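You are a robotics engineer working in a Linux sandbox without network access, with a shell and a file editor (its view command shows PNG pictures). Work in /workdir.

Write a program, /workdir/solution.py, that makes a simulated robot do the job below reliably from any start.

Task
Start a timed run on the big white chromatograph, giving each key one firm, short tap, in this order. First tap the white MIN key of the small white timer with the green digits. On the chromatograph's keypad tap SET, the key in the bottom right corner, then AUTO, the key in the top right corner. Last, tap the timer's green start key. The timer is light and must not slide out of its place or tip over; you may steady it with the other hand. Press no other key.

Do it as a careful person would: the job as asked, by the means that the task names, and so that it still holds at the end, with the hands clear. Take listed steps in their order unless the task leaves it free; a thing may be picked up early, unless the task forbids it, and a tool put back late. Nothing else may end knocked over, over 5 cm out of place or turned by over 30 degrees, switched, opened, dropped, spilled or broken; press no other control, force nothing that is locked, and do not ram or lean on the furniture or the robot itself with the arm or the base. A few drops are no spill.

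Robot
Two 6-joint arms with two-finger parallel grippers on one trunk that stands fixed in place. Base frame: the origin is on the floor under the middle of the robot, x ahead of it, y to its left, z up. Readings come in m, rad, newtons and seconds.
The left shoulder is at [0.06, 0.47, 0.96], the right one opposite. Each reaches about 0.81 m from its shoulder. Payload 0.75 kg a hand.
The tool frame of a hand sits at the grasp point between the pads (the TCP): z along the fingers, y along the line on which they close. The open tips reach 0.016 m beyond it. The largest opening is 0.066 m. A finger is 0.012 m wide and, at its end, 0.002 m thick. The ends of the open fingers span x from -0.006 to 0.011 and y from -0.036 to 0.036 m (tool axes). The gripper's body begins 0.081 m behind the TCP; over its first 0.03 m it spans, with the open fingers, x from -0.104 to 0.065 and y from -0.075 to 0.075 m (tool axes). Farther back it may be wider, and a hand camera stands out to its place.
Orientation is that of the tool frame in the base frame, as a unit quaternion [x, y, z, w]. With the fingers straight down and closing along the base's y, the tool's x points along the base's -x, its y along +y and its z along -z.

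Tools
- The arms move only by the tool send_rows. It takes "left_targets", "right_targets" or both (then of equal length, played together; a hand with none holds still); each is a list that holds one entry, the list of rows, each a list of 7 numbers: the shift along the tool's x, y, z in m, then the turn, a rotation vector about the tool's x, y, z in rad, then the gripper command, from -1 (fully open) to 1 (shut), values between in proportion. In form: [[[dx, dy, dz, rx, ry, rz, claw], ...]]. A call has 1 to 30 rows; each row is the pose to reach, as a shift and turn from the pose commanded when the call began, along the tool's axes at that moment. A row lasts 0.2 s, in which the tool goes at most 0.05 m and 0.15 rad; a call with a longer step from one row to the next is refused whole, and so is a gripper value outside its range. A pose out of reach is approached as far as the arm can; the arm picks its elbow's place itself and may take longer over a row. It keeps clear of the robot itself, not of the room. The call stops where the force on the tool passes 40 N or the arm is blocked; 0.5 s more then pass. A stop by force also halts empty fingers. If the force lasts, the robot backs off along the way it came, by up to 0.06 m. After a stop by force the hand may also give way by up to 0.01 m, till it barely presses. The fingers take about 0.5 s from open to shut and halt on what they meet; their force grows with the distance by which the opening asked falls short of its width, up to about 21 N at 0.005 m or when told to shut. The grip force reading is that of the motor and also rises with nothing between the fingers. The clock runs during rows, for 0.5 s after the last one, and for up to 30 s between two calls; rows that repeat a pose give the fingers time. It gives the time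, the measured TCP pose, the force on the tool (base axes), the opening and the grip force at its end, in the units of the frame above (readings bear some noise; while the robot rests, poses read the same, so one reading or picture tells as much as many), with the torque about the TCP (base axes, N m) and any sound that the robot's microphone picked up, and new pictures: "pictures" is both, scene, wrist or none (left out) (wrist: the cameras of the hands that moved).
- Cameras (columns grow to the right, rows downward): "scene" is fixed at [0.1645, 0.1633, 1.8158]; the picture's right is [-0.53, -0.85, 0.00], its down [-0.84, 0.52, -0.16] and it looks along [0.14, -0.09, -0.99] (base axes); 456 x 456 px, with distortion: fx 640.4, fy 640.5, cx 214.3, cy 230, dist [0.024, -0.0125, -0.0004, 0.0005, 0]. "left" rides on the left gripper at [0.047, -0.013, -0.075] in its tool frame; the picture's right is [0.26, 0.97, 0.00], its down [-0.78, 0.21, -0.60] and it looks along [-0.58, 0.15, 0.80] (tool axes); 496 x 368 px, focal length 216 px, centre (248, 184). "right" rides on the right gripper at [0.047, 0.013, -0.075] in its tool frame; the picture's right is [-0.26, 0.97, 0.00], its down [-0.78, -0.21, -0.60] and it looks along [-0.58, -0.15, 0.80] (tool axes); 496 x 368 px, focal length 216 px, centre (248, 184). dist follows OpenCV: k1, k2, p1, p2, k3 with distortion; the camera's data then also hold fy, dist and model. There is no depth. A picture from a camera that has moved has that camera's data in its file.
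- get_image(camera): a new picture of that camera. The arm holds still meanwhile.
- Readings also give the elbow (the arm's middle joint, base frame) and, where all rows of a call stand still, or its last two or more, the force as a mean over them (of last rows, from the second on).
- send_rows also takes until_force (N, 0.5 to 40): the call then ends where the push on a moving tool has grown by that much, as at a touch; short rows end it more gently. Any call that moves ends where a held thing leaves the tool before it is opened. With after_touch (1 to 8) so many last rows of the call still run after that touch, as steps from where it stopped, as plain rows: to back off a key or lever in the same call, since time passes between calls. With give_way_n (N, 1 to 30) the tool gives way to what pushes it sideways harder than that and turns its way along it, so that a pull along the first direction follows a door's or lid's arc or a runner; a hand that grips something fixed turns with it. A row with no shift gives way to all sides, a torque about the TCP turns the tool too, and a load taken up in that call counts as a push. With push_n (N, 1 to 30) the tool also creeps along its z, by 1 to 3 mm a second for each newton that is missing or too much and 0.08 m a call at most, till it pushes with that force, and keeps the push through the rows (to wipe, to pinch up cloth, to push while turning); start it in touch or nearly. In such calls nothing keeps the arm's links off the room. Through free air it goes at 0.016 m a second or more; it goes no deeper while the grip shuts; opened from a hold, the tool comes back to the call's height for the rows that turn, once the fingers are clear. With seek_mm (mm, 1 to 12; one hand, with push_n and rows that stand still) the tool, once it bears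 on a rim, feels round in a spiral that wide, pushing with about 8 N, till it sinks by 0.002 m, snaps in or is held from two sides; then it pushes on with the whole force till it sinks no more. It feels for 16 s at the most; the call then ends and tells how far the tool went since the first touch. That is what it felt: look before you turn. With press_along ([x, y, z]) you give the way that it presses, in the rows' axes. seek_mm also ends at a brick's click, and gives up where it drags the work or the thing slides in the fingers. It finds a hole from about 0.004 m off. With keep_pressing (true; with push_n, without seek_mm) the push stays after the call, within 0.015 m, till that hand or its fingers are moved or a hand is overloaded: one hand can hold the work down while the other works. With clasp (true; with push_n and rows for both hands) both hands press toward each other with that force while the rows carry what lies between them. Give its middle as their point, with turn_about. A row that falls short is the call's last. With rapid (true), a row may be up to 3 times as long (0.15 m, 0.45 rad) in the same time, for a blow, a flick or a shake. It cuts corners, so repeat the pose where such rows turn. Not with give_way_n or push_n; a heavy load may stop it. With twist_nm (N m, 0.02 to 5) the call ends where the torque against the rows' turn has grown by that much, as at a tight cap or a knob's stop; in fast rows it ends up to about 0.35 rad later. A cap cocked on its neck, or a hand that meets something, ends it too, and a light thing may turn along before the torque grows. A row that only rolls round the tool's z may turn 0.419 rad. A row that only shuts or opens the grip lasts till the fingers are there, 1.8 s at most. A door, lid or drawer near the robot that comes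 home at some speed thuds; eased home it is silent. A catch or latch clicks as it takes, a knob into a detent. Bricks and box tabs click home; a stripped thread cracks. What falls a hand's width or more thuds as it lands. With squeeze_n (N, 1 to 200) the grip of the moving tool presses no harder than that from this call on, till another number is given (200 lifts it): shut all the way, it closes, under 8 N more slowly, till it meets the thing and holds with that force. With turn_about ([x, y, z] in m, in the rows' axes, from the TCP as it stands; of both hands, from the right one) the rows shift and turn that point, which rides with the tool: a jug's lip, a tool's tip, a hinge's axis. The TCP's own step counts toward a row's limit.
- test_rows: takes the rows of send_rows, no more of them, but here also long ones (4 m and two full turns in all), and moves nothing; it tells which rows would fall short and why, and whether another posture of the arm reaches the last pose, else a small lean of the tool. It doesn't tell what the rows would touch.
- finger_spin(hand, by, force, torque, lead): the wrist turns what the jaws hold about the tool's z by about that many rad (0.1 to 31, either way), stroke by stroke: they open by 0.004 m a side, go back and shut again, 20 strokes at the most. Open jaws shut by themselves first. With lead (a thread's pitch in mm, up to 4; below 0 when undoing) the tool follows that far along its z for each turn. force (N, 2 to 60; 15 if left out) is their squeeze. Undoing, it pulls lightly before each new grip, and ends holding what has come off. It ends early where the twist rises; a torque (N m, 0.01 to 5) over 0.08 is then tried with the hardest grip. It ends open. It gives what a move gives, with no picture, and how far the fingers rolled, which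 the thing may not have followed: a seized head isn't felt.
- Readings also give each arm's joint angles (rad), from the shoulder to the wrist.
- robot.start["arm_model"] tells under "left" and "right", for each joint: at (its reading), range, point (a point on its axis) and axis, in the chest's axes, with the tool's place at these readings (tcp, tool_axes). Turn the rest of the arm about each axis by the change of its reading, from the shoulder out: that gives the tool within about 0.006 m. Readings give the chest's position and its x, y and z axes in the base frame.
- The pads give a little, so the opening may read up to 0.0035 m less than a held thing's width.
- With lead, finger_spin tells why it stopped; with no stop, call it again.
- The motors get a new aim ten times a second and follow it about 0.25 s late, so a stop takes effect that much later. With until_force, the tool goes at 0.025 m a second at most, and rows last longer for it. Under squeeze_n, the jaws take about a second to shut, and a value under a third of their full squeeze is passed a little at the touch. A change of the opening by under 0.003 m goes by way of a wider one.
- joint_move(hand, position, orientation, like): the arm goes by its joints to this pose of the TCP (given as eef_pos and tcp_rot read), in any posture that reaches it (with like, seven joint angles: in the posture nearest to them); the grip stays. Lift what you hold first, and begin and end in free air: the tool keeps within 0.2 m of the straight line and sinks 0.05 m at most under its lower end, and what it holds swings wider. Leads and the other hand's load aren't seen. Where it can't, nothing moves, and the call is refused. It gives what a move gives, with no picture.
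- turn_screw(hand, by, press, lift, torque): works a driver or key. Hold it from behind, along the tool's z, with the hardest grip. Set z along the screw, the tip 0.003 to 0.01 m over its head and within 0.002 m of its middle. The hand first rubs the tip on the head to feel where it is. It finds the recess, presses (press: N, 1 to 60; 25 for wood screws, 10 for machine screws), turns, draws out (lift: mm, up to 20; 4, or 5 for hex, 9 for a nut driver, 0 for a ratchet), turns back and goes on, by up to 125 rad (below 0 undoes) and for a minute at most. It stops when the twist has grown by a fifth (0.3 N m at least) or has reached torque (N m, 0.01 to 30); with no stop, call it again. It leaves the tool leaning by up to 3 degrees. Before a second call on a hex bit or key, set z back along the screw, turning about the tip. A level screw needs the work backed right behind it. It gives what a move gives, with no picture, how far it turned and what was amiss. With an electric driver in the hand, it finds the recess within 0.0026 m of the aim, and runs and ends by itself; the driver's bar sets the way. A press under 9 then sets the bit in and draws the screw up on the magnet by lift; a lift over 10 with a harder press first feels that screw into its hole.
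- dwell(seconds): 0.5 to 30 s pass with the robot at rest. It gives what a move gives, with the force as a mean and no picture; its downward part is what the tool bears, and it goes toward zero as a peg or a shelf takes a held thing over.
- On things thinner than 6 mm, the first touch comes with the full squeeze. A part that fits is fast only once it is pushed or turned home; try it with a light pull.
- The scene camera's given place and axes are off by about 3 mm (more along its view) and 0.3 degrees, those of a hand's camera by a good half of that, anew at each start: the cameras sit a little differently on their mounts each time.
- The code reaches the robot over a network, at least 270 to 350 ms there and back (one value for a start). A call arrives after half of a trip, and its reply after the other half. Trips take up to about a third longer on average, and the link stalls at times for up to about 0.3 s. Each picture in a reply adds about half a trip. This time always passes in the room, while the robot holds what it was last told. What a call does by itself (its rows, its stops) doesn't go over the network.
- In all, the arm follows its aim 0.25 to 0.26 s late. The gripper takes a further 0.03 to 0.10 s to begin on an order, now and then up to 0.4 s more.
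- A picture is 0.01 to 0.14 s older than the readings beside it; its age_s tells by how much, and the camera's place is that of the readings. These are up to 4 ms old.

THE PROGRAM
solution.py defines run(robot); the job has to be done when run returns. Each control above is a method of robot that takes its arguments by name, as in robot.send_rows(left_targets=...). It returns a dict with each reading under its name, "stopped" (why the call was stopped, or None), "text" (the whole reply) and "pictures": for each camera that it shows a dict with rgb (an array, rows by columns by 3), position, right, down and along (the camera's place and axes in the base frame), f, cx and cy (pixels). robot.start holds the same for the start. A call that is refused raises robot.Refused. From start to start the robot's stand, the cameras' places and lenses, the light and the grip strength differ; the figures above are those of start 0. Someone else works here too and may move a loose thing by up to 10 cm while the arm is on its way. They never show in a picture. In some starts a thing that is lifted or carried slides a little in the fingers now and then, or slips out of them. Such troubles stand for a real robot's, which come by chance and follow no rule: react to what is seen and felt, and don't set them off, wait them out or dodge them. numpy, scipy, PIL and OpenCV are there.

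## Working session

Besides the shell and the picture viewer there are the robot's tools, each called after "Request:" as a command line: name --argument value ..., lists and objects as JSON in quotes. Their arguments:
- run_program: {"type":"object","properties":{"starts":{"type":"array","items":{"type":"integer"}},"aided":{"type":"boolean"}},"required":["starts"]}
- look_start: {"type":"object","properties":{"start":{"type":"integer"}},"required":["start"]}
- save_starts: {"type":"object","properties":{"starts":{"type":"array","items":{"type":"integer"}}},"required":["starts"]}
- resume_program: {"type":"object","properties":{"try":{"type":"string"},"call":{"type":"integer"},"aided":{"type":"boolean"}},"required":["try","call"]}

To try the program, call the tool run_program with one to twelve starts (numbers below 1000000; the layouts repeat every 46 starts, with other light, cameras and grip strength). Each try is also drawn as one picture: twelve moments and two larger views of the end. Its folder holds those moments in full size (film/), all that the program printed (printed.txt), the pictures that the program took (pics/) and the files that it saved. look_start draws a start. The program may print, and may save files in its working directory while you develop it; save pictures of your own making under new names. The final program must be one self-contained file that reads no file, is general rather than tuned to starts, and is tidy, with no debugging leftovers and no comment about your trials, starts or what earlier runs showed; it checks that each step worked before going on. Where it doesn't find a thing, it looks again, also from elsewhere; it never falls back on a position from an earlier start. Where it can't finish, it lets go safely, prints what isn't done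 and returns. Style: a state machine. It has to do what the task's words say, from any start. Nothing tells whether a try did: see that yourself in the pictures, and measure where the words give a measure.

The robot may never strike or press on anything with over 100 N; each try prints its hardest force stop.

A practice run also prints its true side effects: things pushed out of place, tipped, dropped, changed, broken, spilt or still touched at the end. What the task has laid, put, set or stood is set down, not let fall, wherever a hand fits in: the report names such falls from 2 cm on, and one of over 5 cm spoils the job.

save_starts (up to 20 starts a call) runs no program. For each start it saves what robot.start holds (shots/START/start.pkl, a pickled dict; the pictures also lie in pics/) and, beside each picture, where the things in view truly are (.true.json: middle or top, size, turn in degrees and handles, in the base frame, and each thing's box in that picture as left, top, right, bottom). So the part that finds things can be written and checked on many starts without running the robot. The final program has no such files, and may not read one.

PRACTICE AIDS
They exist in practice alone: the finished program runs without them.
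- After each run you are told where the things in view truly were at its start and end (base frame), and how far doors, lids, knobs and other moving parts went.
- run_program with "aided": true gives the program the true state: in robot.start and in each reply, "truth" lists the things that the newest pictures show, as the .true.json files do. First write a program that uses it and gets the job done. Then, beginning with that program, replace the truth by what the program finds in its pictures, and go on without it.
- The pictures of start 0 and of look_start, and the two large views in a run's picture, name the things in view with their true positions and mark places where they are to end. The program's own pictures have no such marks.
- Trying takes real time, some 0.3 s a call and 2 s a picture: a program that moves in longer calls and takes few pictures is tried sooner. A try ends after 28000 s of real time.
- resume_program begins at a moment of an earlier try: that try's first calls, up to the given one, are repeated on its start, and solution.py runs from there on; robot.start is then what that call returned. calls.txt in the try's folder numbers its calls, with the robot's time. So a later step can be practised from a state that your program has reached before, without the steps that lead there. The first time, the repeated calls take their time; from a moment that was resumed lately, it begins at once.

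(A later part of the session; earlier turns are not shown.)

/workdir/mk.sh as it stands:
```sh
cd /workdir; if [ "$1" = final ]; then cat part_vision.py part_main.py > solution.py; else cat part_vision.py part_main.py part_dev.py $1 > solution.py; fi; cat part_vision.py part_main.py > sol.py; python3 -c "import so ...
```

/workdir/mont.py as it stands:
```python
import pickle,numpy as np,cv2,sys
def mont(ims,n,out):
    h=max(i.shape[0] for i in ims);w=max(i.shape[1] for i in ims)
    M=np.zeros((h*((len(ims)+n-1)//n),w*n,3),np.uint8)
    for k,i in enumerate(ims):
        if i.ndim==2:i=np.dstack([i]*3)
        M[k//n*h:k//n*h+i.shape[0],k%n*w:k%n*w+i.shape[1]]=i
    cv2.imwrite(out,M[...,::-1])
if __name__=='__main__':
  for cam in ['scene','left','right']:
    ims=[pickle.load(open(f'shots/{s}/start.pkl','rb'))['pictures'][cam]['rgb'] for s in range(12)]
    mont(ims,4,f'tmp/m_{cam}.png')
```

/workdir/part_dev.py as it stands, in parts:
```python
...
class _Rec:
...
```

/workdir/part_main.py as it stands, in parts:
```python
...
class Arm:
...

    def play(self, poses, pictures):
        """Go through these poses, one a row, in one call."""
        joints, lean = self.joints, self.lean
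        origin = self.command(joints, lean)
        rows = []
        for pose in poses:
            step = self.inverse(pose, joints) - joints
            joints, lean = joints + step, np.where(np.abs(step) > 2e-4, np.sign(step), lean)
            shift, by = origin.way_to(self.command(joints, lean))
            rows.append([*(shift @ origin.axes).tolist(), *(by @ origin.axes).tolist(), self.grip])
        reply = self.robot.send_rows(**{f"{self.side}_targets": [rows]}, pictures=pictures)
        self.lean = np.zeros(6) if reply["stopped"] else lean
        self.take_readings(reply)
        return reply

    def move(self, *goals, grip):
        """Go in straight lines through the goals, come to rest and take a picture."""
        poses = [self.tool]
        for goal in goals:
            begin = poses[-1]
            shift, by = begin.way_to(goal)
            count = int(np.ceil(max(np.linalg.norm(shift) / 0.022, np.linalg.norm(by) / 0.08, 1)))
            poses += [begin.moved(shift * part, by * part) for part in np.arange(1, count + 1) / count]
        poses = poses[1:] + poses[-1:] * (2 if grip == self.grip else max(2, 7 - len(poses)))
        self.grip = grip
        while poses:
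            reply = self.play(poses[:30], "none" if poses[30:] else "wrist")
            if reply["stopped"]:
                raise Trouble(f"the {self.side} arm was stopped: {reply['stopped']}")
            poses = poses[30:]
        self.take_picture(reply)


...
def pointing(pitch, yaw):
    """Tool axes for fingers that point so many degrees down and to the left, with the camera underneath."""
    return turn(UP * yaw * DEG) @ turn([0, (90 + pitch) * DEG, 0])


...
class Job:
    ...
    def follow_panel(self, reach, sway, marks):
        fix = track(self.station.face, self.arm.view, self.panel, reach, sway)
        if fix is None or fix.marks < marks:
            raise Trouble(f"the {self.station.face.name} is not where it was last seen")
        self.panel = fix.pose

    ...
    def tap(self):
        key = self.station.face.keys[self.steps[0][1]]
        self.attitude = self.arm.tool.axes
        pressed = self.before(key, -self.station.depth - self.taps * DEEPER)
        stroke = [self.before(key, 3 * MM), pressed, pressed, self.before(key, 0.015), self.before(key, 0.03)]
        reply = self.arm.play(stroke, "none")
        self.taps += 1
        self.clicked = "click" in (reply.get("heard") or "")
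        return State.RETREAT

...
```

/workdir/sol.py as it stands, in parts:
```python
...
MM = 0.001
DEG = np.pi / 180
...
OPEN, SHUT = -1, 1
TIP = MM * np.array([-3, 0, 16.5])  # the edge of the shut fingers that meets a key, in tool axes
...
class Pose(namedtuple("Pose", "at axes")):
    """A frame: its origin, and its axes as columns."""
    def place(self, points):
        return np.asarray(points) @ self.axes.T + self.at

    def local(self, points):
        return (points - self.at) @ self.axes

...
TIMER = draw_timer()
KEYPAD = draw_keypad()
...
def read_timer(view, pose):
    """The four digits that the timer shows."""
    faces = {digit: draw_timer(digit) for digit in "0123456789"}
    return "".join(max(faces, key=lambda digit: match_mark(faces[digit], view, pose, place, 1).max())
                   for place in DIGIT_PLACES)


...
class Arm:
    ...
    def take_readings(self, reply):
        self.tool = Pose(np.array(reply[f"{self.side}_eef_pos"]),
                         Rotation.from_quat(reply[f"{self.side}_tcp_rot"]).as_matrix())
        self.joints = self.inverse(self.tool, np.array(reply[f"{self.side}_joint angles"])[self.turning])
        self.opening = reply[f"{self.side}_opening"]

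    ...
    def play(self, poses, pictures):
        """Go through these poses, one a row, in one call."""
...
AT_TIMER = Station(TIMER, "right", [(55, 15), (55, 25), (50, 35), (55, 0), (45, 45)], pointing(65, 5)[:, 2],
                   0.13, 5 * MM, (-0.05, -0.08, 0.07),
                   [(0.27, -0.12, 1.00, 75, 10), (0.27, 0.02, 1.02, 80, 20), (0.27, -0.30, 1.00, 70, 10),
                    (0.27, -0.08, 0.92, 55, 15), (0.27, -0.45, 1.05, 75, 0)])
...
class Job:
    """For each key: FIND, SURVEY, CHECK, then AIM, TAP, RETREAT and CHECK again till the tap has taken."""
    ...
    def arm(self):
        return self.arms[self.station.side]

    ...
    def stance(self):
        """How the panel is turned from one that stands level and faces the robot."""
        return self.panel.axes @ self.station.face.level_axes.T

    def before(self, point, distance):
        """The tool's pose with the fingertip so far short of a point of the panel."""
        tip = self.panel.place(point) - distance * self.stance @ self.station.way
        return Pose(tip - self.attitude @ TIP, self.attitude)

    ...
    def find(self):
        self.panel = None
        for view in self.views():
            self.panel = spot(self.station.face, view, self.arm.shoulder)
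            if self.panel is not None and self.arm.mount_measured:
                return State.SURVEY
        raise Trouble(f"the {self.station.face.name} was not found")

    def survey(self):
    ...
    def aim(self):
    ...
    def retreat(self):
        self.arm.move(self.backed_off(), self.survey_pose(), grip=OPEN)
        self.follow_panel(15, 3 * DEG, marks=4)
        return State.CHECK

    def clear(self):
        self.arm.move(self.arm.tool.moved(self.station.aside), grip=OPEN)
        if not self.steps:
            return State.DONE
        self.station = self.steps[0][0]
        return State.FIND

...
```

```bash
cd /workdir && python3 - <<'E'
import pickle
for run in ('003_start0','004_start1'):
    L=pickle.load(open(f'runs/{run}/log.pkl','rb'))
    for i,(n,k,o) in enumerate(L):
        if o.get('heard'):
            r=(k.get('left_targets') or k.get('right_targets'))[0]
            print(run,i,o['heard'],len(r),[round(x*1000,1) for x in r[0][:3]],[l for l in o['text'].splitlines() if 'click' in l])
L=pickle.load(open('runs/009_start0/log.pkl','rb'))
print([(i,len(o.get('truth') or [])) for i,(n,k,o) in enumerate(L[:9])])
print([t for t in L[5][2]['truth'] if 'min' in t['name']])
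E
cat > x1.py <<'E'

def run(robot):
    np.set_printoptions(precision=1,suppress=True,linewidth=200)
    r=_Rec(robot)
    try:
        j=Job(r)
        for kn in ('timer min key','set key on the white chromatograph'):
            j.station=j.steps[0][0];j.find();j.survey()
            key=j.station.face.keys[j.steps[0][1]];B=lambda d:j.before(key,d*MM)
            def now(o): return ''.join('%d'%round(t.get('now')*1e4) for t in o.get('truth') or [] if t['name']==kn)
            j.aim();j.attitude=j.arm.tool.axes;out=[]
            o=j.arm.play([B(6),B(1)],'wrist');h=j.arm.side
            w=j.arm.tool.axes.T@j.stance@j.station.way
            def step(d):
                o=r.send_rows(**{h+'_targets':[[[*(w*d*MM),0,0,0,1]]]},pictures='wrist')
                out.append(now(o)+'*'*(o.get('heard') or '').count('click'));j.arm.take_readings(o);return int(now(o))
            for top,low in ((20,9),(20,5),(20,0)):
                out.append('\nIN')
                for i in range(30):
                    if step(.6)>=top: break
                out.append('\nOUT')
                for i in range(30):
                    if step(-.6)<=low: break
            print(*out)
            j.retreat()
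            if j.station is AT_TIMER: print(read_timer(j.arm.view,j.panel))
            j.steps.pop(0);j.clear()
    except Exception: print(out,_tb.format_exc())
    finally: _pk.dump(r.log,open('log.pkl','wb'))
E
sh mk.sh x1.py
```

```text
004_start1 8 click 1 [0.0, -0.2, 2.0] ['heard: click']
004_start1 12 click, click, click 4 [-4.5, 0.2, -22.3] ['heard: click, click, click']
004_start1 28 click 1 [-0.9, 0.7, 1.7] ['heard: click']
004_start1 29 click, click 4 [2.1, -0.9, -28.1] ['heard: click, click']
[(0, 16), (1, 16), (2, 16), (3, 16), (4, 16), (5, 16), (6, 16), (7, 16), (8, 16)]
[{'name': 'timer min key', 'centre': [0.503, 0.0, 0.736], 'handles': [[0.501, 0.0, 0.738]], 'moves': 'slides', 'axis': [0.8, -0.01, -0.6], 'now': 0.002, 'shut_open': [0.0, 0.002]}]
```

Request:
run_program --starts '[0]' --aided true

```text
start 0: the program ran to its end; ended at 226 s after 160 calls; force stops 0; side effects: none; picture: runs/010_start0/film.png
truly, at the start (base frame, m): timer min key middle [0.501, 0.0, 0.738], slid to -0.0 (shut 0.0, open 0.002); set key on the white chromatograph middle [0.432, 0.188, 0.837], slid to -0.0 (shut 0.0, open 0.002); auto key on the white chromatograph middle [0.432, 0.188, 1.017], slid to -0.0 (shut 0.0, open 0.002); timer start key middle [0.501, -0.03, 0.738], slid to -0.0 (shut 0.0, open 0.002); start key on the white chromatograph middle [0.432, 0.28, 1.017], slid to -0.0 (shut 0.0, open 0.002); stop key on the white chromatograph middle [0.432, 0.234, 1.017], slid to -0.0 (shut 0.0, open 0.002); heat key on the white chromatograph middle [0.432, 0.28, 0.981], slid to -0.0 (shut 0.0, open 0.002); cool key on the white chromatograph middle [0.432, 0.234, 0.981], slid to -0.0 (shut 0.0, open 0.002); wash vial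 middle [0.505, 0.2, 1.223], turned -91.0 degrees; seven key on the white chromatograph middle [0.432, 0.28, 0.945], slid to -0.0 (shut 0.0, open 0.002); sampler carousel middle [0.54, 0.235, 1.214], turned to 0.0 degrees (shut 0.0, open 360.0); ignite key on the white chromatograph middle [0.432, 0.188, 0.981], slid to -0.0 (shut 0.0, open 0.002); eight key on the white chromatograph middle [0.432, 0.234, 0.945], slid to -0.0 (shut 0.0, open 0.002); four key on the white chromatograph middle [0.432, 0.28, 0.909], slid to -0.0 (shut 0.0, open 0.002); nine key on the white chromatograph middle [0.432, 0.188, 0.945], slid to -0.0 (shut 0.0, open 0.002); five key on the white chromatograph middle [0.432, 0.234, 0.909], slid to -0.0 (shut 0.0, open 0.002)
truly, at the end (base frame, m): timer min key middle [0.515, 0.001, 0.738], slid to -0.0 (shut 0.0, open 0.002); set key on the white chromatograph middle [0.432, 0.188, 0.837], slid to -0.0 (shut 0.0, open 0.002); auto key on the white chromatograph middle [0.432, 0.188, 1.017], slid to -0.0 (shut 0.0, open 0.002); timer start key middle [0.514, -0.029, 0.738], slid to -0.0 (shut 0.0, open 0.002); start key on the white chromatograph middle [0.432, 0.28, 1.017], slid to -0.0 (shut 0.0, open 0.002); stop key on the white chromatograph middle [0.432, 0.234, 1.017], slid to -0.0 (shut 0.0, open 0.002); heat key on the white chromatograph middle [0.432, 0.28, 0.981], slid to -0.0 (shut 0.0, open 0.002); cool key on the white chromatograph middle [0.432, 0.234, 0.981], slid to -0.0 (shut 0.0, open 0.002); seven key on the white chromatograph middle [0.432, 0.28, 0.945], slid to -0.0 (shut 0.0, open 0.002); eight key on the white chromatograph middle [0.432, 0.234, 0.945], slid to -0.0 (shut 0.0, open 0.002); ignite key on the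 white chromatograph middle [0.432, 0.188, 0.981], slid to -0.0 (shut 0.0, open 0.002); four key on the white chromatograph middle [0.432, 0.28, 0.909], slid to -0.0 (shut 0.0, open 0.002); nine key on the white chromatograph middle [0.432, 0.188, 0.945], slid to -0.0 (shut 0.0, open 0.002); five key on the white chromatograph middle [0.432, 0.234, 0.909], slid to -0.0 (shut 0.0, open 0.002); six key on the white chromatograph middle [0.432, 0.188, 0.909], slid to -0.0 (shut 0.0, open 0.002); one key on the white chromatograph middle [0.432, 0.28, 0.873], slid to -0.0 (shut 0.0, open 0.002)
truly, parts that move: timer min key slides from 0 (shut) to 2 (open) mm: -0 at the start, -0 to 2 on the way, -0 at the end; set key on the white chromatograph slides from 0 (shut) to 2 (open) mm: -0 at the start, -0 to 2 on the way, -0 at the end; auto key on the white chromatograph slides from 0 (shut) to 2 (open) mm: -0 at the start, -0 to -0 on the way, -0 at the end; timer start key slides from 0 (shut) to 2 (open) mm: -0 at the start, -0 to -0 on the way, -0 at the end; start key on the white chromatograph slides from 0 (shut) to 2 (open) mm: -0 at the start, -0 to -0 on the way, -0 at the end; stop key on the white chromatograph slides from 0 (shut) to 2 (open) mm: -0 at the start, -0 to -0 on the way, -0 at the end; heat key on the white chromatograph slides from 0 (shut) to 2 (open) mm: -0 at the start, -0 to -0 on the way, -0 at the end; cool key on the white chromatograph slides from 0 (shut) to 2 (open) mm: -0 at the start, -0 to -0 on the way, -0 at the end

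IN 0 7 8 7 11 14* 15 16 20 
OUT 20 20 20 20 20 20 20 19 19 18 17 16 17* 16 16* 16 14 12 11 9 
IN 8 6 5 0 0 0 0 0 0 0 0 0 0 0 0 0 0 0 0 0 0 0 0 0 0 0 9 10 11 11 
OUT 11 11 11 11 9 7 4 
IN 3 3 2 2 2 2 2 2 2 2 2 3 2 2 2 3 3 3 2 2 3 2 2 2 2 2 2 1 1 1 
OUT 0
0300

IN 1 12* 14 20* 
OUT 20 20 20 18 16 11 3 
IN 1 1 1 2 3 5 13* 15 20 
OUT 20 20 20 20 18 18 14 11 0 
IN 0 0 0 1 2 5 8 12* 20 
OUT 20 20 20 20 20 19 14 8 1 0
```

```bash
cd /workdir && python3 - <<'E'
import pickle,cv2,numpy as np
from mont import mont
from sol import *
np.set_printoptions(precision=1,suppress=True,linewidth=200)
L=pickle.load(open('runs/010_start0/log.pkl','rb'))
A=TIMER.level_axes
p0=None
for i in range(5,38):
    o=L[i][2];t=[t for t in o['truth'] if t['name']=='timer min key'][0]
    tool=Pose(np.array(o['right_eef_pos']),Rotation.from_quat(o['right_tcp_rot']).as_matrix());p=tool.place(TIP)@A*1000
    p0=p if p0 is None else p0
    print(i,t['now'],t['handles'],t['axis'],p-p0,o.get('heard') or '')
p0=None;A=KEYPAD.level_axes
for i in range(len(L)):
    if 'left_targets' in L[i][1] and len(L[i][1]['left_targets'][0])==1:
        o=L[i][2];t=[t for t in o['truth'] if t['name'].startswith('set key')][0]
        tool=Pose(np.array(o['left_eef_pos']),Rotation.from_quat(o['left_tcp_rot']).as_matrix());p=tool.place(TIP)@A*1000
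        p0=p if p0 is None else p0;n=globals().get('n',0)+1
        if n<14: print(i,t['now'],p-p0,o['left_contact_force'],o.get('heard') or '')
ims=[cv2.resize(np.ascontiguousarray(L[i][2]['pictures']['right']['rgb'][::-1,::-1][150:290,220:440]),None,fx=2,fy=2) for i in (9,11,14,26,27,29,33,75)]
mont(ims,4,'tmp/show.png')
E
```

```text
5 -0.0 [[0.499, 0.0, 0.739]] [0.8, 0.0, -0.6] [0. 0. 0.] 
6 -0.0 [[0.499, 0.0, 0.739]] [0.8, 0.0, -0.6] [-0.2 -0.2  0.2] 
7 0.0007 [[0.5, 0.0, 0.739]] [0.8, 0.0, -0.6] [-0.8 -0.3  1.3] 
8 0.0008 [[0.5, 0.0, 0.739]] [0.8, 0.0, -0.6] [-0.9 -0.4  1.5] 
9 0.0007 [[0.5, 0.0, 0.739]] [0.8, 0.0, -0.6] [-1.  -0.5  1.6] 
10 0.0011 [[0.5, 0.0, 0.738]] [0.8, 0.0, -0.6] [-1.4 -0.5  2.1] 
11 0.0014 [[0.501, 0.0, 0.738]] [0.8, 0.0, -0.6] [-1.4 -0.6  2.4] click
12 0.0015 [[0.501, 0.0, 0.738]] [0.8, -0.01, -0.6] [-1.5 -0.6  2.6] 
13 0.0016 [[0.501, 0.0, 0.738]] [0.8, -0.01, -0.6] [-1.5 -0.6  2.6] 
14 0.002 [[0.502, 0.001, 0.738]] [0.8, -0.01, -0.6] [-2.3 -0.7  3.6] 
15 0.002 [[0.502, 0.001, 0.738]] [0.8, -0.01, -0.6] [-2.4 -0.7  3.8] 
16 0.002 [[0.502, 0.001, 0.738]] [0.8, -0.02, -0.6] [-2.4 -0.7  3.8] 
17 0.002 [[0.502, 0.001, 0.738]] [0.8, -0.02, -0.6] [-2.5 -0.8  3.9] 
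18 0.002 [[0.502, 0.001, 0.738]] [0.8, -0.02, -0.6] [-2.5 -0.8  3.9] 
19 0.002 [[0.502, 0.001, 0.738]] [0.8, -0.02, -0.6] [-2.5 -0.6  3.8] 
20 0.002 [[0.502, 0.001, 0.738]] [0.8, -0.02, -0.6] [-2.5  0.1  3.8] 
21 0.002 [[0.502, 0.001, 0.738]] [0.8, -0.02, -0.6] [-2.4  0.4  3.9] 
22 0.0019 [[0.502, 0.001, 0.738]] [0.8, -0.02, -0.6] [-2.4  0.5  3.9] 
23 0.0019 [[0.502, 0.001, 0.738]] [0.8, -0.02, -0.6] [-2.3  0.8  3.8] 
24 0.0018 [[0.502, 0.001, 0.738]] [0.8, -0.02, -0.6] [-2.1  1.   3.6] 
25 0.0017 [[0.502, 0.001, 0.738]] [0.8, -0.02, -0.6] [-2.   1.2  3.6] 
26 0.0016 [[0.502, 0.001, 0.738]] [0.8, -0.02, -0.6] [-1.8  1.6  3.5] 
27 0.0017 [[0.502, 0.001, 0.738]] [0.8, -0.02, -0.6] [-1.1  3.1  3.6] click
28 0.0016 [[0.502, 0.001, 0.738]] [0.8, -0.02, -0.6] [-0.9  3.5  3.5] 
29 0.0016 [[0.502, 0.001, 0.738]] [0.8, -0.02, -0.6] [0.  5.1 3.6] click
30 0.0016 [[0.502, 0.001, 0.738]] [0.8, -0.02, -0.6] [0.3 5.6 3.6] 
31 0.0014 [[0.502, 0.001, 0.738]] [0.8, -0.02, -0.6] [0.3 5.7 3.5] 
32 0.0012 [[0.502, 0.001, 0.738]] [0.8, -0.02, -0.6] [0.3 5.6 3.1] 
33 0.0011 [[0.502, 0.001, 0.738]] [0.8, -0.02, -0.6] [0.3 5.6 3. ] 
34 0.0009 [[0.502, 0.001, 0.739]] [0.8, -0.02, -0.6] [0.4 5.6 2.8] 
35 0.0008 [[0.502, 0.001, 0.739]] [0.8, -0.02, -0.6] [0.5 5.7 2.7] 
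36 0.0006 [[0.502, 0.001, 0.739]] [0.8, -0.02, -0.6] [0.7 5.7 2.5] 
37 0.0005 [[0.501, 0.001, 0.739]] [0.8, -0.02, -0.6] [0.6 5.6 2.5] 
111 0.0001 [0. 0. 0.] [-7.4, 5.7, 6.7] 
112 0.0012 [0.2 0.2 1. ] [-8.4, 6.4, 7.9] click
113 0.0014 [0.3 0.2 1.3] [-8.3, 6.6, 7.6] 
114 0.002 [1.1 0.8 1.9] [-8.3, 8.5, 7.7] click
115 0.002 [1.1 0.8 2. ] [-5.2, 3.6, 5.4] 
116 0.002 [1.2 0.9 2. ] [-3.2, 0.7, 4.6] 
117 0.002 [1.3 1.  1.8] [-1.6, 2.7, 4.7] 
118 0.0018 [1.4 1.2 1.6] [1.3, 0.2, 3.6] 
119 0.0016 [1.2 1.1 1.4] [0.7, 0.3, 3.8] 
120 0.0011 [1.3 1.3 1. ] [0.2, -0.9, 1.5] 
121 0.0003 [1.1 2.1 0.3] [3.2, -3.5, 1.4] 
122 0.0001 [0.9 2.3 0.1] [0.8, -0.5, 1.7] 
123 0.0001 [ 0.9  2.3 -0. ] [0.0, -1.2, 2.0] 
```

View /workdir/tmp/show.png

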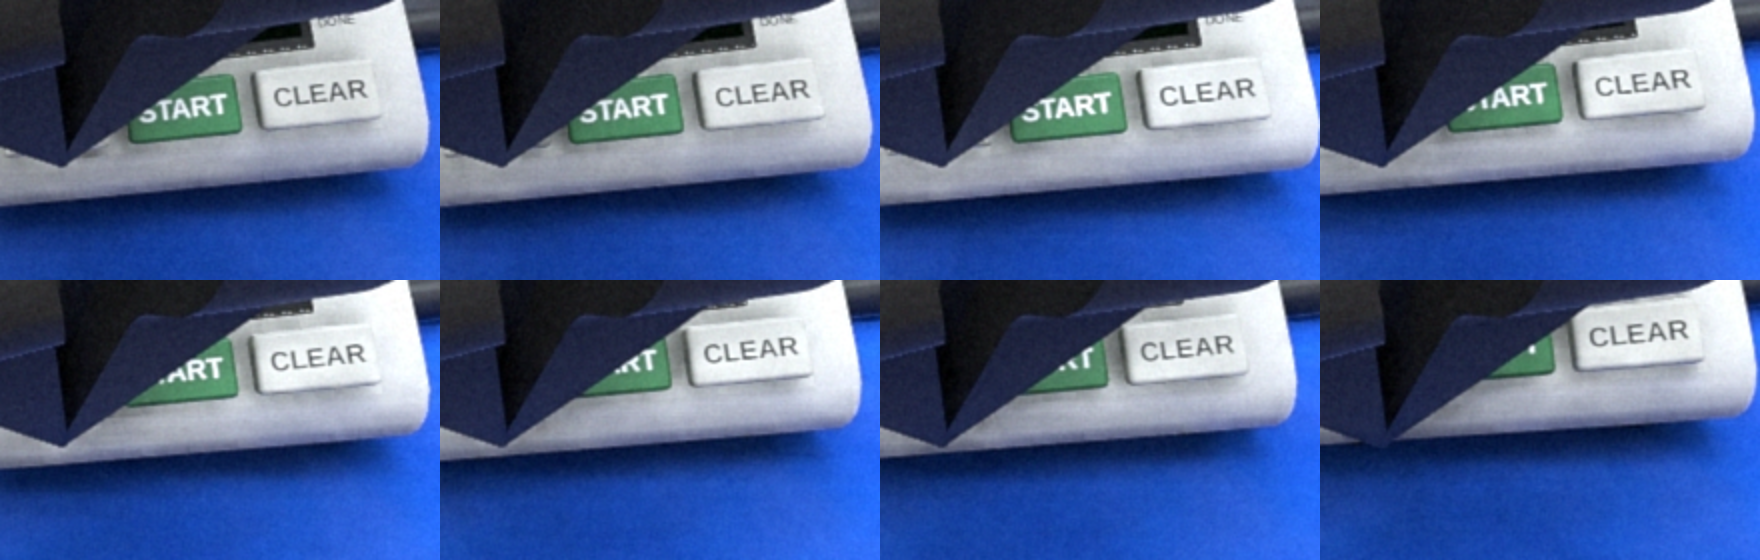

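```bash
cd /workdir && sed -i 's/def play(self, poses, pictures):/def play(self, poses, **options):/; s/pictures=pictures)/**options)/; s/self.play(poses\[:30\], "none"/self.play(poses[:30], pictures="none"/; s/self.arm.play(stroke, "none")/self.arm.play(stroke)/' part_main.py && cat > x1.py <<'E'

def run(robot):
    np.set_printoptions(precision=1,suppress=True,linewidth=200)
    r=_Rec(robot);res=[]
    INS={'probe':[5,1,-1],'a':[3,-5,-5],'b':[4,-1,-4],'c':[5,1,-1.5,-3,-4],'d':[4,-1,-3],'e':[-4]}
    seed=int(abs(robot.start['pictures']['scene']['position'][0])*1e4)
    try:
        j=Job(r)
        for kn in ('timer min key','set key on the white chromatograph','auto key on the white chromatograph'):
            st=j.steps[0][0];timer=st is AT_TIMER
            j.station=st._replace(way=(pointing(57,0) if timer else pointing(0,0))[:,2]);j.find();j.survey()
            key=j.station.face.keys[j.steps[0][1]];B=lambda d:j.before(key,d*MM)
            def T(o): return ([t for t in o.get('truth') or [] if t['name']==kn] or [{}])[0]
            for n,(name,p) in enumerate(INS.items()):
                j.aim();j.attitude=j.arm.tool.axes
                tip=lambda:((j.panel.local(j.arm.tool.place(TIP))-key)*1000).round(1)
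                t0=tip()
                o=j.arm.play([B(d) for d in p]);t1=tip()
                m='xyz'[(n+seed)%3]
                o2=j.arm.play([B(60)],rapid=True) if m=='z' else j.arm.play([B(d) for d in ([15,30] if m=='x' else [p[-1]+.7,30])])
                d=None
                if timer: j.arm.move(j.before((0,0,0),0.09),grip=OPEN);j.follow_panel(15,DEG,3);d=read_timer(j.arm.view,j.panel)
                res.append(dict(key=kn[:9],i=name,o=m,ci=(o.get('heard') or '').count('click'),co=(o2.get('heard') or '').count('click'),now=T(o).get('now'),stop=(o['stopped'],o2['stopped']),d=d,t0=t0,t1=t1,at=T(r.log[-1][2]).get('centre')))
            j.retreat();j.steps.pop(0)
            if timer: j.clear()
    except Exception: print(_tb.format_exc()[-300:])
    finally: _pk.dump(r.log,open('log.pkl','wb'));_pk.dump(res,open('res.pkl','wb'))
E
sh mk.sh x1.py
```

```text
(no output)
```

Request:
run_program --starts '[1,2,8,9]' --aided true

```text
start 1: the program ran to its end; ended at 47 s after 24 calls; force stops 0; side effects: timer min is still touched; picture: runs/011_start1/film.png
truly, at the start (base frame, m): timer min key middle [0.551, -0.05, 0.738], slid to -0.0 (shut 0.0, open 0.002); set key on the white chromatograph middle [0.482, 0.138, 0.837], slid to -0.0 (shut 0.0, open 0.002); auto key on the white chromatograph middle [0.482, 0.138, 1.017], slid to -0.0 (shut 0.0, open 0.002); timer start key middle [0.551, -0.08, 0.738], slid to -0.0 (shut 0.0, open 0.002); stop key on the white chromatograph middle [0.482, 0.184, 1.017], slid to -0.0 (shut 0.0, open 0.002); start key on the white chromatograph middle [0.482, 0.23, 1.017], slid to -0.0 (shut 0.0, open 0.002); cool key on the white chromatograph middle [0.482, 0.184, 0.981], slid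 to -0.0 (shut 0.0, open 0.002); heat key on the white chromatograph middle [0.482, 0.23, 0.981], slid to -0.0 (shut 0.0, open 0.002); ignite key on the white chromatograph middle [0.482, 0.138, 0.981], slid to -0.0 (shut 0.0, open 0.002); eight key on the white chromatograph middle [0.482, 0.184, 0.945], slid to -0.0 (shut 0.0, open 0.002); seven key on the white chromatograph middle [0.482, 0.23, 0.945], slid to -0.0 (shut 0.0, open 0.002); nine key on the white chromatograph middle [0.482, 0.138, 0.945], slid to -0.0 (shut 0.0, open 0.002); five key on the white chromatograph middle [0.482, 0.184, 0.909], slid to -0.0 (shut 0.0, open 0.002); four key on the white chromatograph middle [0.482, 0.23, 0.909], slid to -0.0 (shut 0.0, open 0.002); six key on the white chromatograph middle [0.482, 0.138, 0.909], slid to -0.0 (shut 0.0, open 0.002); sampler carousel middle [0.59, 0.185, 1.214], turned to 0.0 degrees (shut 0.0, open 360.0)
truly, at the end (base frame, m): timer min key middle [0.554, -0.049, 0.737], slid to 0.0015 (shut 0.0, open 0.002); set key on the white chromatograph middle [0.482, 0.138, 0.837], slid to -0.0 (shut 0.0, open 0.002); auto key on the white chromatograph middle [0.482, 0.138, 1.017], slid to -0.0 (shut 0.0, open 0.002); timer start key middle [0.552, -0.079, 0.738], slid to -0.0 (shut 0.0, open 0.002); bench timer middle [0.576, -0.08, 0.737], turned -91.0 degrees; timer clear key middle [0.551, -0.109, 0.738], slid to -0.0 (shut 0.0, open 0.002); left alt key on the keyboard middle [0.652, -0.026, 0.728], slid to -0.0 (shut 0.0, open 0.003); left fn key on the keyboard middle [0.653, -0.001, 0.728], slid to -0.0 (shut 0.0, open 0.003); space key on the keyboard middle [0.651, -0.111, 0.728], slid to -0.0 (shut 0.0, open 0.003); c key on the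 keyboard middle [0.672, -0.055, 0.728], slid to -0.0 (shut 0.0, open 0.003); x key on the keyboard middle [0.673, -0.034, 0.728], slid to -0.0 (shut 0.0, open 0.003); v key on the keyboard middle [0.672, -0.075, 0.728], slid to -0.0 (shut 0.0, open 0.003); left ctrl key on the keyboard middle [0.653, 0.028, 0.728], slid to -0.0 (shut 0.0, open 0.003); z key on the keyboard middle [0.673, -0.014, 0.728], slid to -0.0 (shut 0.0, open 0.003); b key on the keyboard middle [0.672, -0.096, 0.728], slid to -0.0 (shut 0.0, open 0.003); n key on the keyboard middle [0.671, -0.116, 0.728], slid to -0.0 (shut 0.0, open 0.003)
truly, parts that move: timer min key slides from 0 (shut) to 2 (open) mm: -0 at the start, -0 to 2 on the way, 1.5 at the end; set key on the white chromatograph slides from 0 (shut) to 2 (open) mm: -0 at the start, -0 to -0 on the way, -0 at the end; auto key on the white chromatograph slides from 0 (shut) to 2 (open) mm: -0 at the start, -0 to -0 on the way, -0 at the end; timer start key slides from 0 (shut) to 2 (open) mm: -0 at the start, -0 to -0 on the way, -0 at the end; stop key on the white chromatograph slides from 0 (shut) to 2 (open) mm: -0 at the start, -0 to -0 on the way, -0 at the end; start key on the white chromatograph slides from 0 (shut) to 2 (open) mm: -0 at the start, -0 to -0 on the way, -0 at the end; cool key on the white chromatograph slides from 0 (shut) to 2 (open) mm: -0 at the start, -0 to -0 on the way, -0 at the end; heat key on the white chromatograph slides from 0 (shut) to 2 (open) mm: -0 at the start, -0 to -0 on the way, -0 at the end
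ttr(s._r,n)(**k);s.log.append((n,k,o));return o
           ~~~~~~~~~~~~^^
Refused: row 2 steps farther than a row can; nothing moved

start 2: the program ran to its end; ended at 58 s after 30 calls; force stops 0; side effects: timer min is still touched; picture: runs/011_start2/film.png
truly, at the start (base frame, m): timer min key middle [0.501, -0.05, 0.738], slid to -0.0 (shut 0.0, open 0.002); set key on the white chromatograph middle [0.432, 0.138, 0.837], slid to -0.0 (shut 0.0, open 0.002); auto key on the white chromatograph middle [0.432, 0.138, 1.017], slid to -0.0 (shut 0.0, open 0.002); timer start key middle [0.501, -0.08, 0.738], slid to -0.0 (shut 0.0, open 0.002); start key on the white chromatograph middle [0.432, 0.23, 1.017], slid to -0.0 (shut 0.0, open 0.002); stop key on the white chromatograph middle [0.432, 0.184, 1.017], slid to -0.0 (shut 0.0, open 0.002); heat key on the white chromatograph middle [0.432, 0.23, 0.981], slid to -0.0 (shut 0.0, open 0.002); cool key on the white chromatograph middle [0.432, 0.184, 0.981], slid to -0.0 (shut 0.0, open 0.002); ignite key on the white chromatograph middle [0.432, 0.138, 0.981], slid to -0.0 (shut 0.0, open 0.002); seven key on the white chromatograph middle [0.432, 0.23, 0.945], slid to -0.0 (shut 0.0, open 0.002); eight key on the white chromatograph middle [0.432, 0.184, 0.945], slid to -0.0 (shut 0.0, open 0.002); nine key on the white chromatograph middle [0.432, 0.138, 0.945], slid to -0.0 (shut 0.0, open 0.002); wash vial middle [0.505, 0.15, 1.223], turned -91.0 degrees; four key on the white chromatograph middle [0.432, 0.23, 0.909], slid to -0.0 (shut 0.0, open 0.002); five key on the white chromatograph middle [0.432, 0.184, 0.909], slid to -0.0 (shut 0.0, open 0.002); six key on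 the white chromatograph middle [0.432, 0.138, 0.909], slid to -0.0 (shut 0.0, open 0.002)
truly, at the end (base frame, m): timer min key middle [0.506, -0.048, 0.736], slid to 0.002 (shut 0.0, open 0.002); set key on the white chromatograph middle [0.432, 0.138, 0.837], slid to -0.0 (shut 0.0, open 0.002); auto key on the white chromatograph middle [0.432, 0.138, 1.017], slid to -0.0 (shut 0.0, open 0.002); timer start key middle [0.503, -0.078, 0.738], slid to -0.0 (shut 0.0, open 0.002); bench timer middle [0.527, -0.079, 0.737], turned -94.0 degrees; timer clear key middle [0.501, -0.108, 0.738], slid to -0.0 (shut 0.0, open 0.002); left alt key on the keyboard middle [0.603, -0.026, 0.728], slid to -0.0 (shut 0.0, open 0.003); left fn key on the keyboard middle [0.603, -0.001, 0.728], slid to -0.0 (shut 0.0, open 0.003); space key on the keyboard middle [0.601, -0.111, 0.728], slid to -0.0 (shut 0.0, open 0.003); c key on the keyboard middle [0.623, -0.055, 0.728], slid to -0.0 (shut 0.0, open 0.003); x key on the keyboard middle [0.623, -0.034, 0.728], slid to -0.0 (shut 0.0, open 0.003); left ctrl key on the keyboard middle [0.604, 0.028, 0.728], slid to -0.0 (shut 0.0, open 0.003); z key on the keyboard middle [0.623, -0.014, 0.728], slid to -0.0 (shut 0.0, open 0.003); n key on the keyboard middle [0.621, -0.116, 0.728], slid to -0.0 (shut 0.0, open 0.003); left shift key on the keyboard middle [0.624, 0.02, 0.728], slid to -0.0 (shut 0.0, open 0.003); d key on the keyboard middle [0.643, -0.045, 0.728], slid to -0.0 (shut 0.0, open 0.003)
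truly, parts that move: timer min key slides from 0 (shut) to 2 (open) mm: -0 at the start, -0 to 2 on the way, 2 at the end; set key on the white chromatograph slides from 0 (shut) to 2 (open) mm: -0 at the start, -0 to -0 on the way, -0 at the end; auto key on the white chromatograph slides from 0 (shut) to 2 (open) mm: -0 at the start, -0 to -0 on the way, -0 at the end; timer start key slides from 0 (shut) to 2 (open) mm: -0 at the start, -0 to -0 on the way, -0 at the end; start key on the white chromatograph slides from 0 (shut) to 2 (open) mm: -0 at the start, -0 to -0 on the way, -0 at the end; stop key on the white chromatograph slides from 0 (shut) to 2 (open) mm: -0 at the start, -0 to -0 on the way, -0 at the end; heat key on the white chromatograph slides from 0 (shut) to 2 (open) mm: -0 at the start, -0 to -0 on the way, -0 at the end; cool key on the white chromatograph slides from 0 (shut) to 2 (open) mm: -0 at the start, -0 to -0 on the way, -0 at the end
ttr(s._r,n)(**k);s.log.append((n,k,o));return o
           ~~~~~~~~~~~~^^
Refused: row 2 steps farther than a row can; nothing moved

start 8: the program ran to its end; ended at 24 s after 12 calls; force stops 0; side effects: timer min is still touched; picture: runs/011_start8/film.png
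truly, at the start (base frame, m): timer min key middle [0.501, -0.05, 0.738], slid to -0.0 (shut 0.0, open 0.002); set key on the white chromatograph middle [0.432, 0.138, 0.837], slid to -0.0 (shut 0.0, open 0.002); auto key on the white chromatograph middle [0.432, 0.138, 1.017], slid to -0.0 (shut 0.0, open 0.002); timer start key middle [0.501, -0.08, 0.738], slid to -0.0 (shut 0.0, open 0.002); start key on the white chromatograph middle [0.432, 0.23, 1.017], slid to -0.0 (shut 0.0, open 0.002); stop key on the white chromatograph middle [0.432, 0.184, 1.017], slid to -0.0 (shut 0.0, open 0.002); heat key on the white chromatograph middle [0.432, 0.23, 0.981], slid to -0.0 (shut 0.0, open 0.002); cool key on the white chromatograph middle [0.432, 0.184, 0.981], slid to -0.0 (shut 0.0, open 0.002); ignite key on the white chromatograph middle [0.432, 0.138, 0.981], slid to -0.0 (shut 0.0, open 0.002); seven key on the white chromatograph middle [0.432, 0.23, 0.945], slid to -0.0 (shut 0.0, open 0.002); eight key on the white chromatograph middle [0.432, 0.184, 0.945], slid to -0.0 (shut 0.0, open 0.002); nine key on the white chromatograph middle [0.432, 0.138, 0.945], slid to -0.0 (shut 0.0, open 0.002); wash vial middle [0.505, 0.15, 1.223], turned -91.0 degrees; four key on the white chromatograph middle [0.432, 0.23, 0.909], slid to -0.0 (shut 0.0, open 0.002); five key on the white chromatograph middle [0.432, 0.184, 0.909], slid to -0.0 (shut 0.0, open 0.002); six key on the white chromatograph middle [0.432, 0.138, 0.909], slid to -0.0 (shut 0.0, open 0.002)
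truly, at the end (base frame, m): set key on the white chromatograph middle [0.432, 0.138, 0.837], slid to -0.0 (shut 0.0, open 0.002); auto key on the white chromatograph middle [0.432, 0.138, 1.017], slid to -0.0 (shut 0.0, open 0.002); timer start key middle [0.502, -0.079, 0.738], slid to -0.0 (shut 0.0, open 0.002); bench timer middle [0.526, -0.08, 0.737], turned -92.0 degrees; timer clear key middle [0.501, -0.109, 0.738], slid to -0.0 (shut 0.0, open 0.002); left alt key on the keyboard middle [0.602, -0.026, 0.728], slid to -0.0 (shut 0.0, open 0.003); left fn key on the keyboard middle [0.603, -0.001, 0.728], slid to -0.0 (shut 0.0, open 0.003); space key on the keyboard middle [0.601, -0.111, 0.728], slid to -0.0 (shut 0.0, open 0.003); c key on the keyboard middle [0.622, -0.055, 0.728], slid to -0.0 (shut 0.0, open 0.003); x key on the keyboard middle [0.623, -0.034, 0.728], slid to -0.0 (shut 0.0, open 0.003); v key on the keyboard middle [0.622, -0.075, 0.728], slid to -0.0 (shut 0.0, open 0.003); left ctrl key on the keyboard middle [0.603, 0.028, 0.728], slid to -0.0 (shut 0.0, open 0.003); z key on the keyboard middle [0.623, -0.014, 0.728], slid to -0.0 (shut 0.0, open 0.003); b key on the keyboard middle [0.622, -0.096, 0.728], slid to -0.0 (shut 0.0, open 0.003); n key on the keyboard middle [0.621, -0.116, 0.728], slid to -0.0 (shut 0.0, open 0.003); left shift key on the keyboard middle [0.624, 0.019, 0.728], slid to -0.0 (shut 0.0, open 0.003)
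truly, parts that move: timer min key slides from 0 (shut) to 2 (open) mm: -0 at the start, -0 to 2 on the way, 2 at the end; set key on the white chromatograph slides from 0 (shut) to 2 (open) mm: -0 at the start, -0 to -0 on the way, -0 at the end; auto key on the white chromatograph slides from 0 (shut) to 2 (open) mm: -0 at the start, -0 to -0 on the way, -0 at the end; timer start key slides from 0 (shut) to 2 (open) mm: -0 at the start, -0 to -0 on the way, -0 at the end; start key on the white chromatograph slides from 0 (shut) to 2 (open) mm: -0 at the start, -0 to -0 on the way, -0 at the end; stop key on the white chromatograph slides from 0 (shut) to 2 (open) mm: -0 at the start, -0 to -0 on the way, -0 at the end; heat key on the white chromatograph slides from 0 (shut) to 2 (open) mm: -0 at the start, -0 to -0 on the way, -0 at the end; cool key on the white chromatograph slides from 0 (shut) to 2 (open) mm: -0 at the start, -0 to -0 on the way, -0 at the end
ttr(s._r,n)(**k);s.log.append((n,k,o));return o
           ~~~~~~~~~~~~^^
Refused: row 2 steps farther than a row can; nothing moved

start 9: the program ran to its end; ended at 41 s after 19 calls; force stops 0; side effects: timer min is still touched; picture: runs/011_start9/film.png
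truly, at the start (base frame, m): timer min key middle [0.501, 0.0, 0.738], slid to -0.0 (shut 0.0, open 0.002); set key on the white chromatograph middle [0.432, 0.188, 0.837], slid to -0.0 (shut 0.0, open 0.002); auto key on the white chromatograph middle [0.432, 0.188, 1.017], slid to -0.0 (shut 0.0, open 0.002); timer start key middle [0.501, -0.03, 0.738], slid to -0.0 (shut 0.0, open 0.002); start key on the white chromatograph middle [0.432, 0.28, 1.017], slid to -0.0 (shut 0.0, open 0.002); stop key on the white chromatograph middle [0.432, 0.234, 1.017], slid to -0.0 (shut 0.0, open 0.002); wash vial middle [0.505, 0.2, 1.223], turned -91.0 degrees; heat key on the white chromatograph middle [0.432, 0.28, 0.981], slid to -0.0 (shut 0.0, open 0.002); disc tray middle [0.502, -0.573, 1.04], slid to 0.0 (shut 0.0, open 0.145); cool key on the white chromatograph middle [0.432, 0.234, 0.981], slid to -0.0 (shut 0.0, open 0.002); sampler carousel middle [0.54, 0.235, 1.214], turned to 0.0 degrees (shut 0.0, open 360.0); ignite key on the white chromatograph middle [0.432, 0.188, 0.981], slid to -0.0 (shut 0.0, open 0.002); seven key on the white chromatograph middle [0.432, 0.28, 0.945], slid to -0.0 (shut 0.0, open 0.002); eight key on the white chromatograph middle [0.432, 0.234, 0.945], slid to -0.0 (shut 0.0, open 0.002); nine key on the white chromatograph middle [0.432, 0.188, 0.945], slid to -0.0 (shut 0.0, open 0.002); four key on the white chromatograph middle [0.432, 0.28, 0.909], slid to -0.0 (shut 0.0, open 0.002)
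truly, at the end (base frame, m): timer min key middle [0.505, 0.002, 0.736], slid to 0.002 (shut 0.0, open 0.002); set key on the white chromatograph middle [0.432, 0.188, 0.837], slid to -0.0 (shut 0.0, open 0.002); auto key on the white chromatograph middle [0.432, 0.188, 1.017], slid to -0.0 (shut 0.0, open 0.002); timer start key middle [0.502, -0.028, 0.738], slid to -0.0 (shut 0.0, open 0.002); bench timer middle [0.526, -0.029, 0.737], turned -93.0 degrees; timer clear key middle [0.501, -0.058, 0.738], slid to -0.0 (shut 0.0, open 0.002); left alt key on the keyboard middle [0.602, 0.024, 0.728], slid to -0.0 (shut 0.0, open 0.003); left fn key on the keyboard middle [0.603, 0.049, 0.728], slid to -0.0 (shut 0.0, open 0.003); space key on the keyboard middle [0.601, -0.061, 0.728], slid to -0.0 (shut 0.0, open 0.003); left ctrl key on the keyboard middle [0.603, 0.078, 0.728], slid to -0.0 (shut 0.0, open 0.003); z key on the keyboard middle [0.623, 0.036, 0.728], slid to -0.0 (shut 0.0, open 0.003); b key on the keyboard middle [0.622, -0.046, 0.728], slid to -0.0 (shut 0.0, open 0.003); n key on the keyboard middle [0.621, -0.066, 0.728], slid to -0.0 (shut 0.0, open 0.003); left shift key on the keyboard middle [0.624, 0.07, 0.728], slid to -0.0 (shut 0.0, open 0.003); d key on the keyboard middle [0.643, 0.005, 0.728], slid to -0.0 (shut 0.0, open 0.003); f key on the keyboard middle [0.643, -0.015, 0.728], slid to -0.0 (shut 0.0, open 0.003)
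truly, parts that move: timer min key slides from 0 (shut) to 2 (open) mm: -0 at the start, -0 to 2 on the way, 2 at the end; set key on the white chromatograph slides from 0 (shut) to 2 (open) mm: -0 at the start, -0 to -0 on the way, -0 at the end; auto key on the white chromatograph slides from 0 (shut) to 2 (open) mm: -0 at the start, -0 to -0 on the way, -0 at the end; timer start key slides from 0 (shut) to 2 (open) mm: -0 at the start, -0 to -0 on the way, -0 at the end; start key on the white chromatograph slides from 0 (shut) to 2 (open) mm: -0 at the start, -0 to -0 on the way, -0 at the end; stop key on the white chromatograph slides from 0 (shut) to 2 (open) mm: -0 at the start, -0 to -0 on the way, -0 at the end; heat key on the white chromatograph slides from 0 (shut) to 2 (open) mm: -0 at the start, -0 to -0 on the way, -0 at the end; disc tray slides from 0 (shut) to 145 (open) mm: 0 at the start, 0 to 0 on the way, 0 at the end
ttr(s._r,n)(**k);s.log.append((n,k,o));return o
           ~~~~~~~~~~~~^^
Refused: row 2 steps farther than a row can; nothing moved
```

```bash
cd /workdir && sed -i "s/else \[p\[-1\]+.7,30\])\])/else [p[-1]+1,30])],rapid=True)/" x1.py && sh mk.sh x1.py; cat > res.py <<'E'
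import pickle,sys,glob
for f in sorted(glob.glob(f'runs/{sys.argv[1]}_*/res.pkl')):
    print(f)
    for r in pickle.load(open(f,'rb')): print(r['key'][:6],r['i'][0],r['ci'],r['now'],r['o'],r['co'],r['d'] or '',r['t0'],r['t1'],*[s for s in r['stop'] if s])
E
python3 res.py 011
```

```text
runs/011_start1/res.pkl
timer  p 0 0.0012 y 3 0100 [ -0.8  -4.3 -10.8] [-1.1  0.8  0.2]
timer  a 1 0.002 z 1 0200 [  0.1  -3.8 -11.1] [-1.7 -0.3  3.2]
timer  b 0 0.0006 x 0 0200 [ -0.1  -3.1 -10.5] [0.4 0.9 2.5]
runs/011_start2/res.pkl
timer  p 1 0.002 x 0 0100 [ -0.4  -5.8 -10.7] [-0.8 -0.1  0.7]
timer  a 1 0.002 y 0 0200 [ -0.7  -6.3 -11.3] [-1.9 -0.4  1.8]
timer  b 3 0.0017 z 0 0300 [ -1.6  -5.4 -11.3] [-1.5 -0.   2.4]
timer  c 1 0.002 x 0 0400 [ -0.5  -6.4 -10.8] [-1.1  0.6  2.1]
runs/011_start8/res.pkl
timer  p 1 0.002 x 0 0100 [  0.4  -4.  -11.9] [-2.2 -1.4 -1.1]
runs/011_start9/res.pkl
timer  p 0 0.0011 z 1 0100 [  0.6  -4.8 -11.4] [-1.2 -0.5  0.1]
timer  a 2 0.002 x 2 0200 [  1.1  -3.2 -11.4] [-3.8 -1.3  3.5]
```

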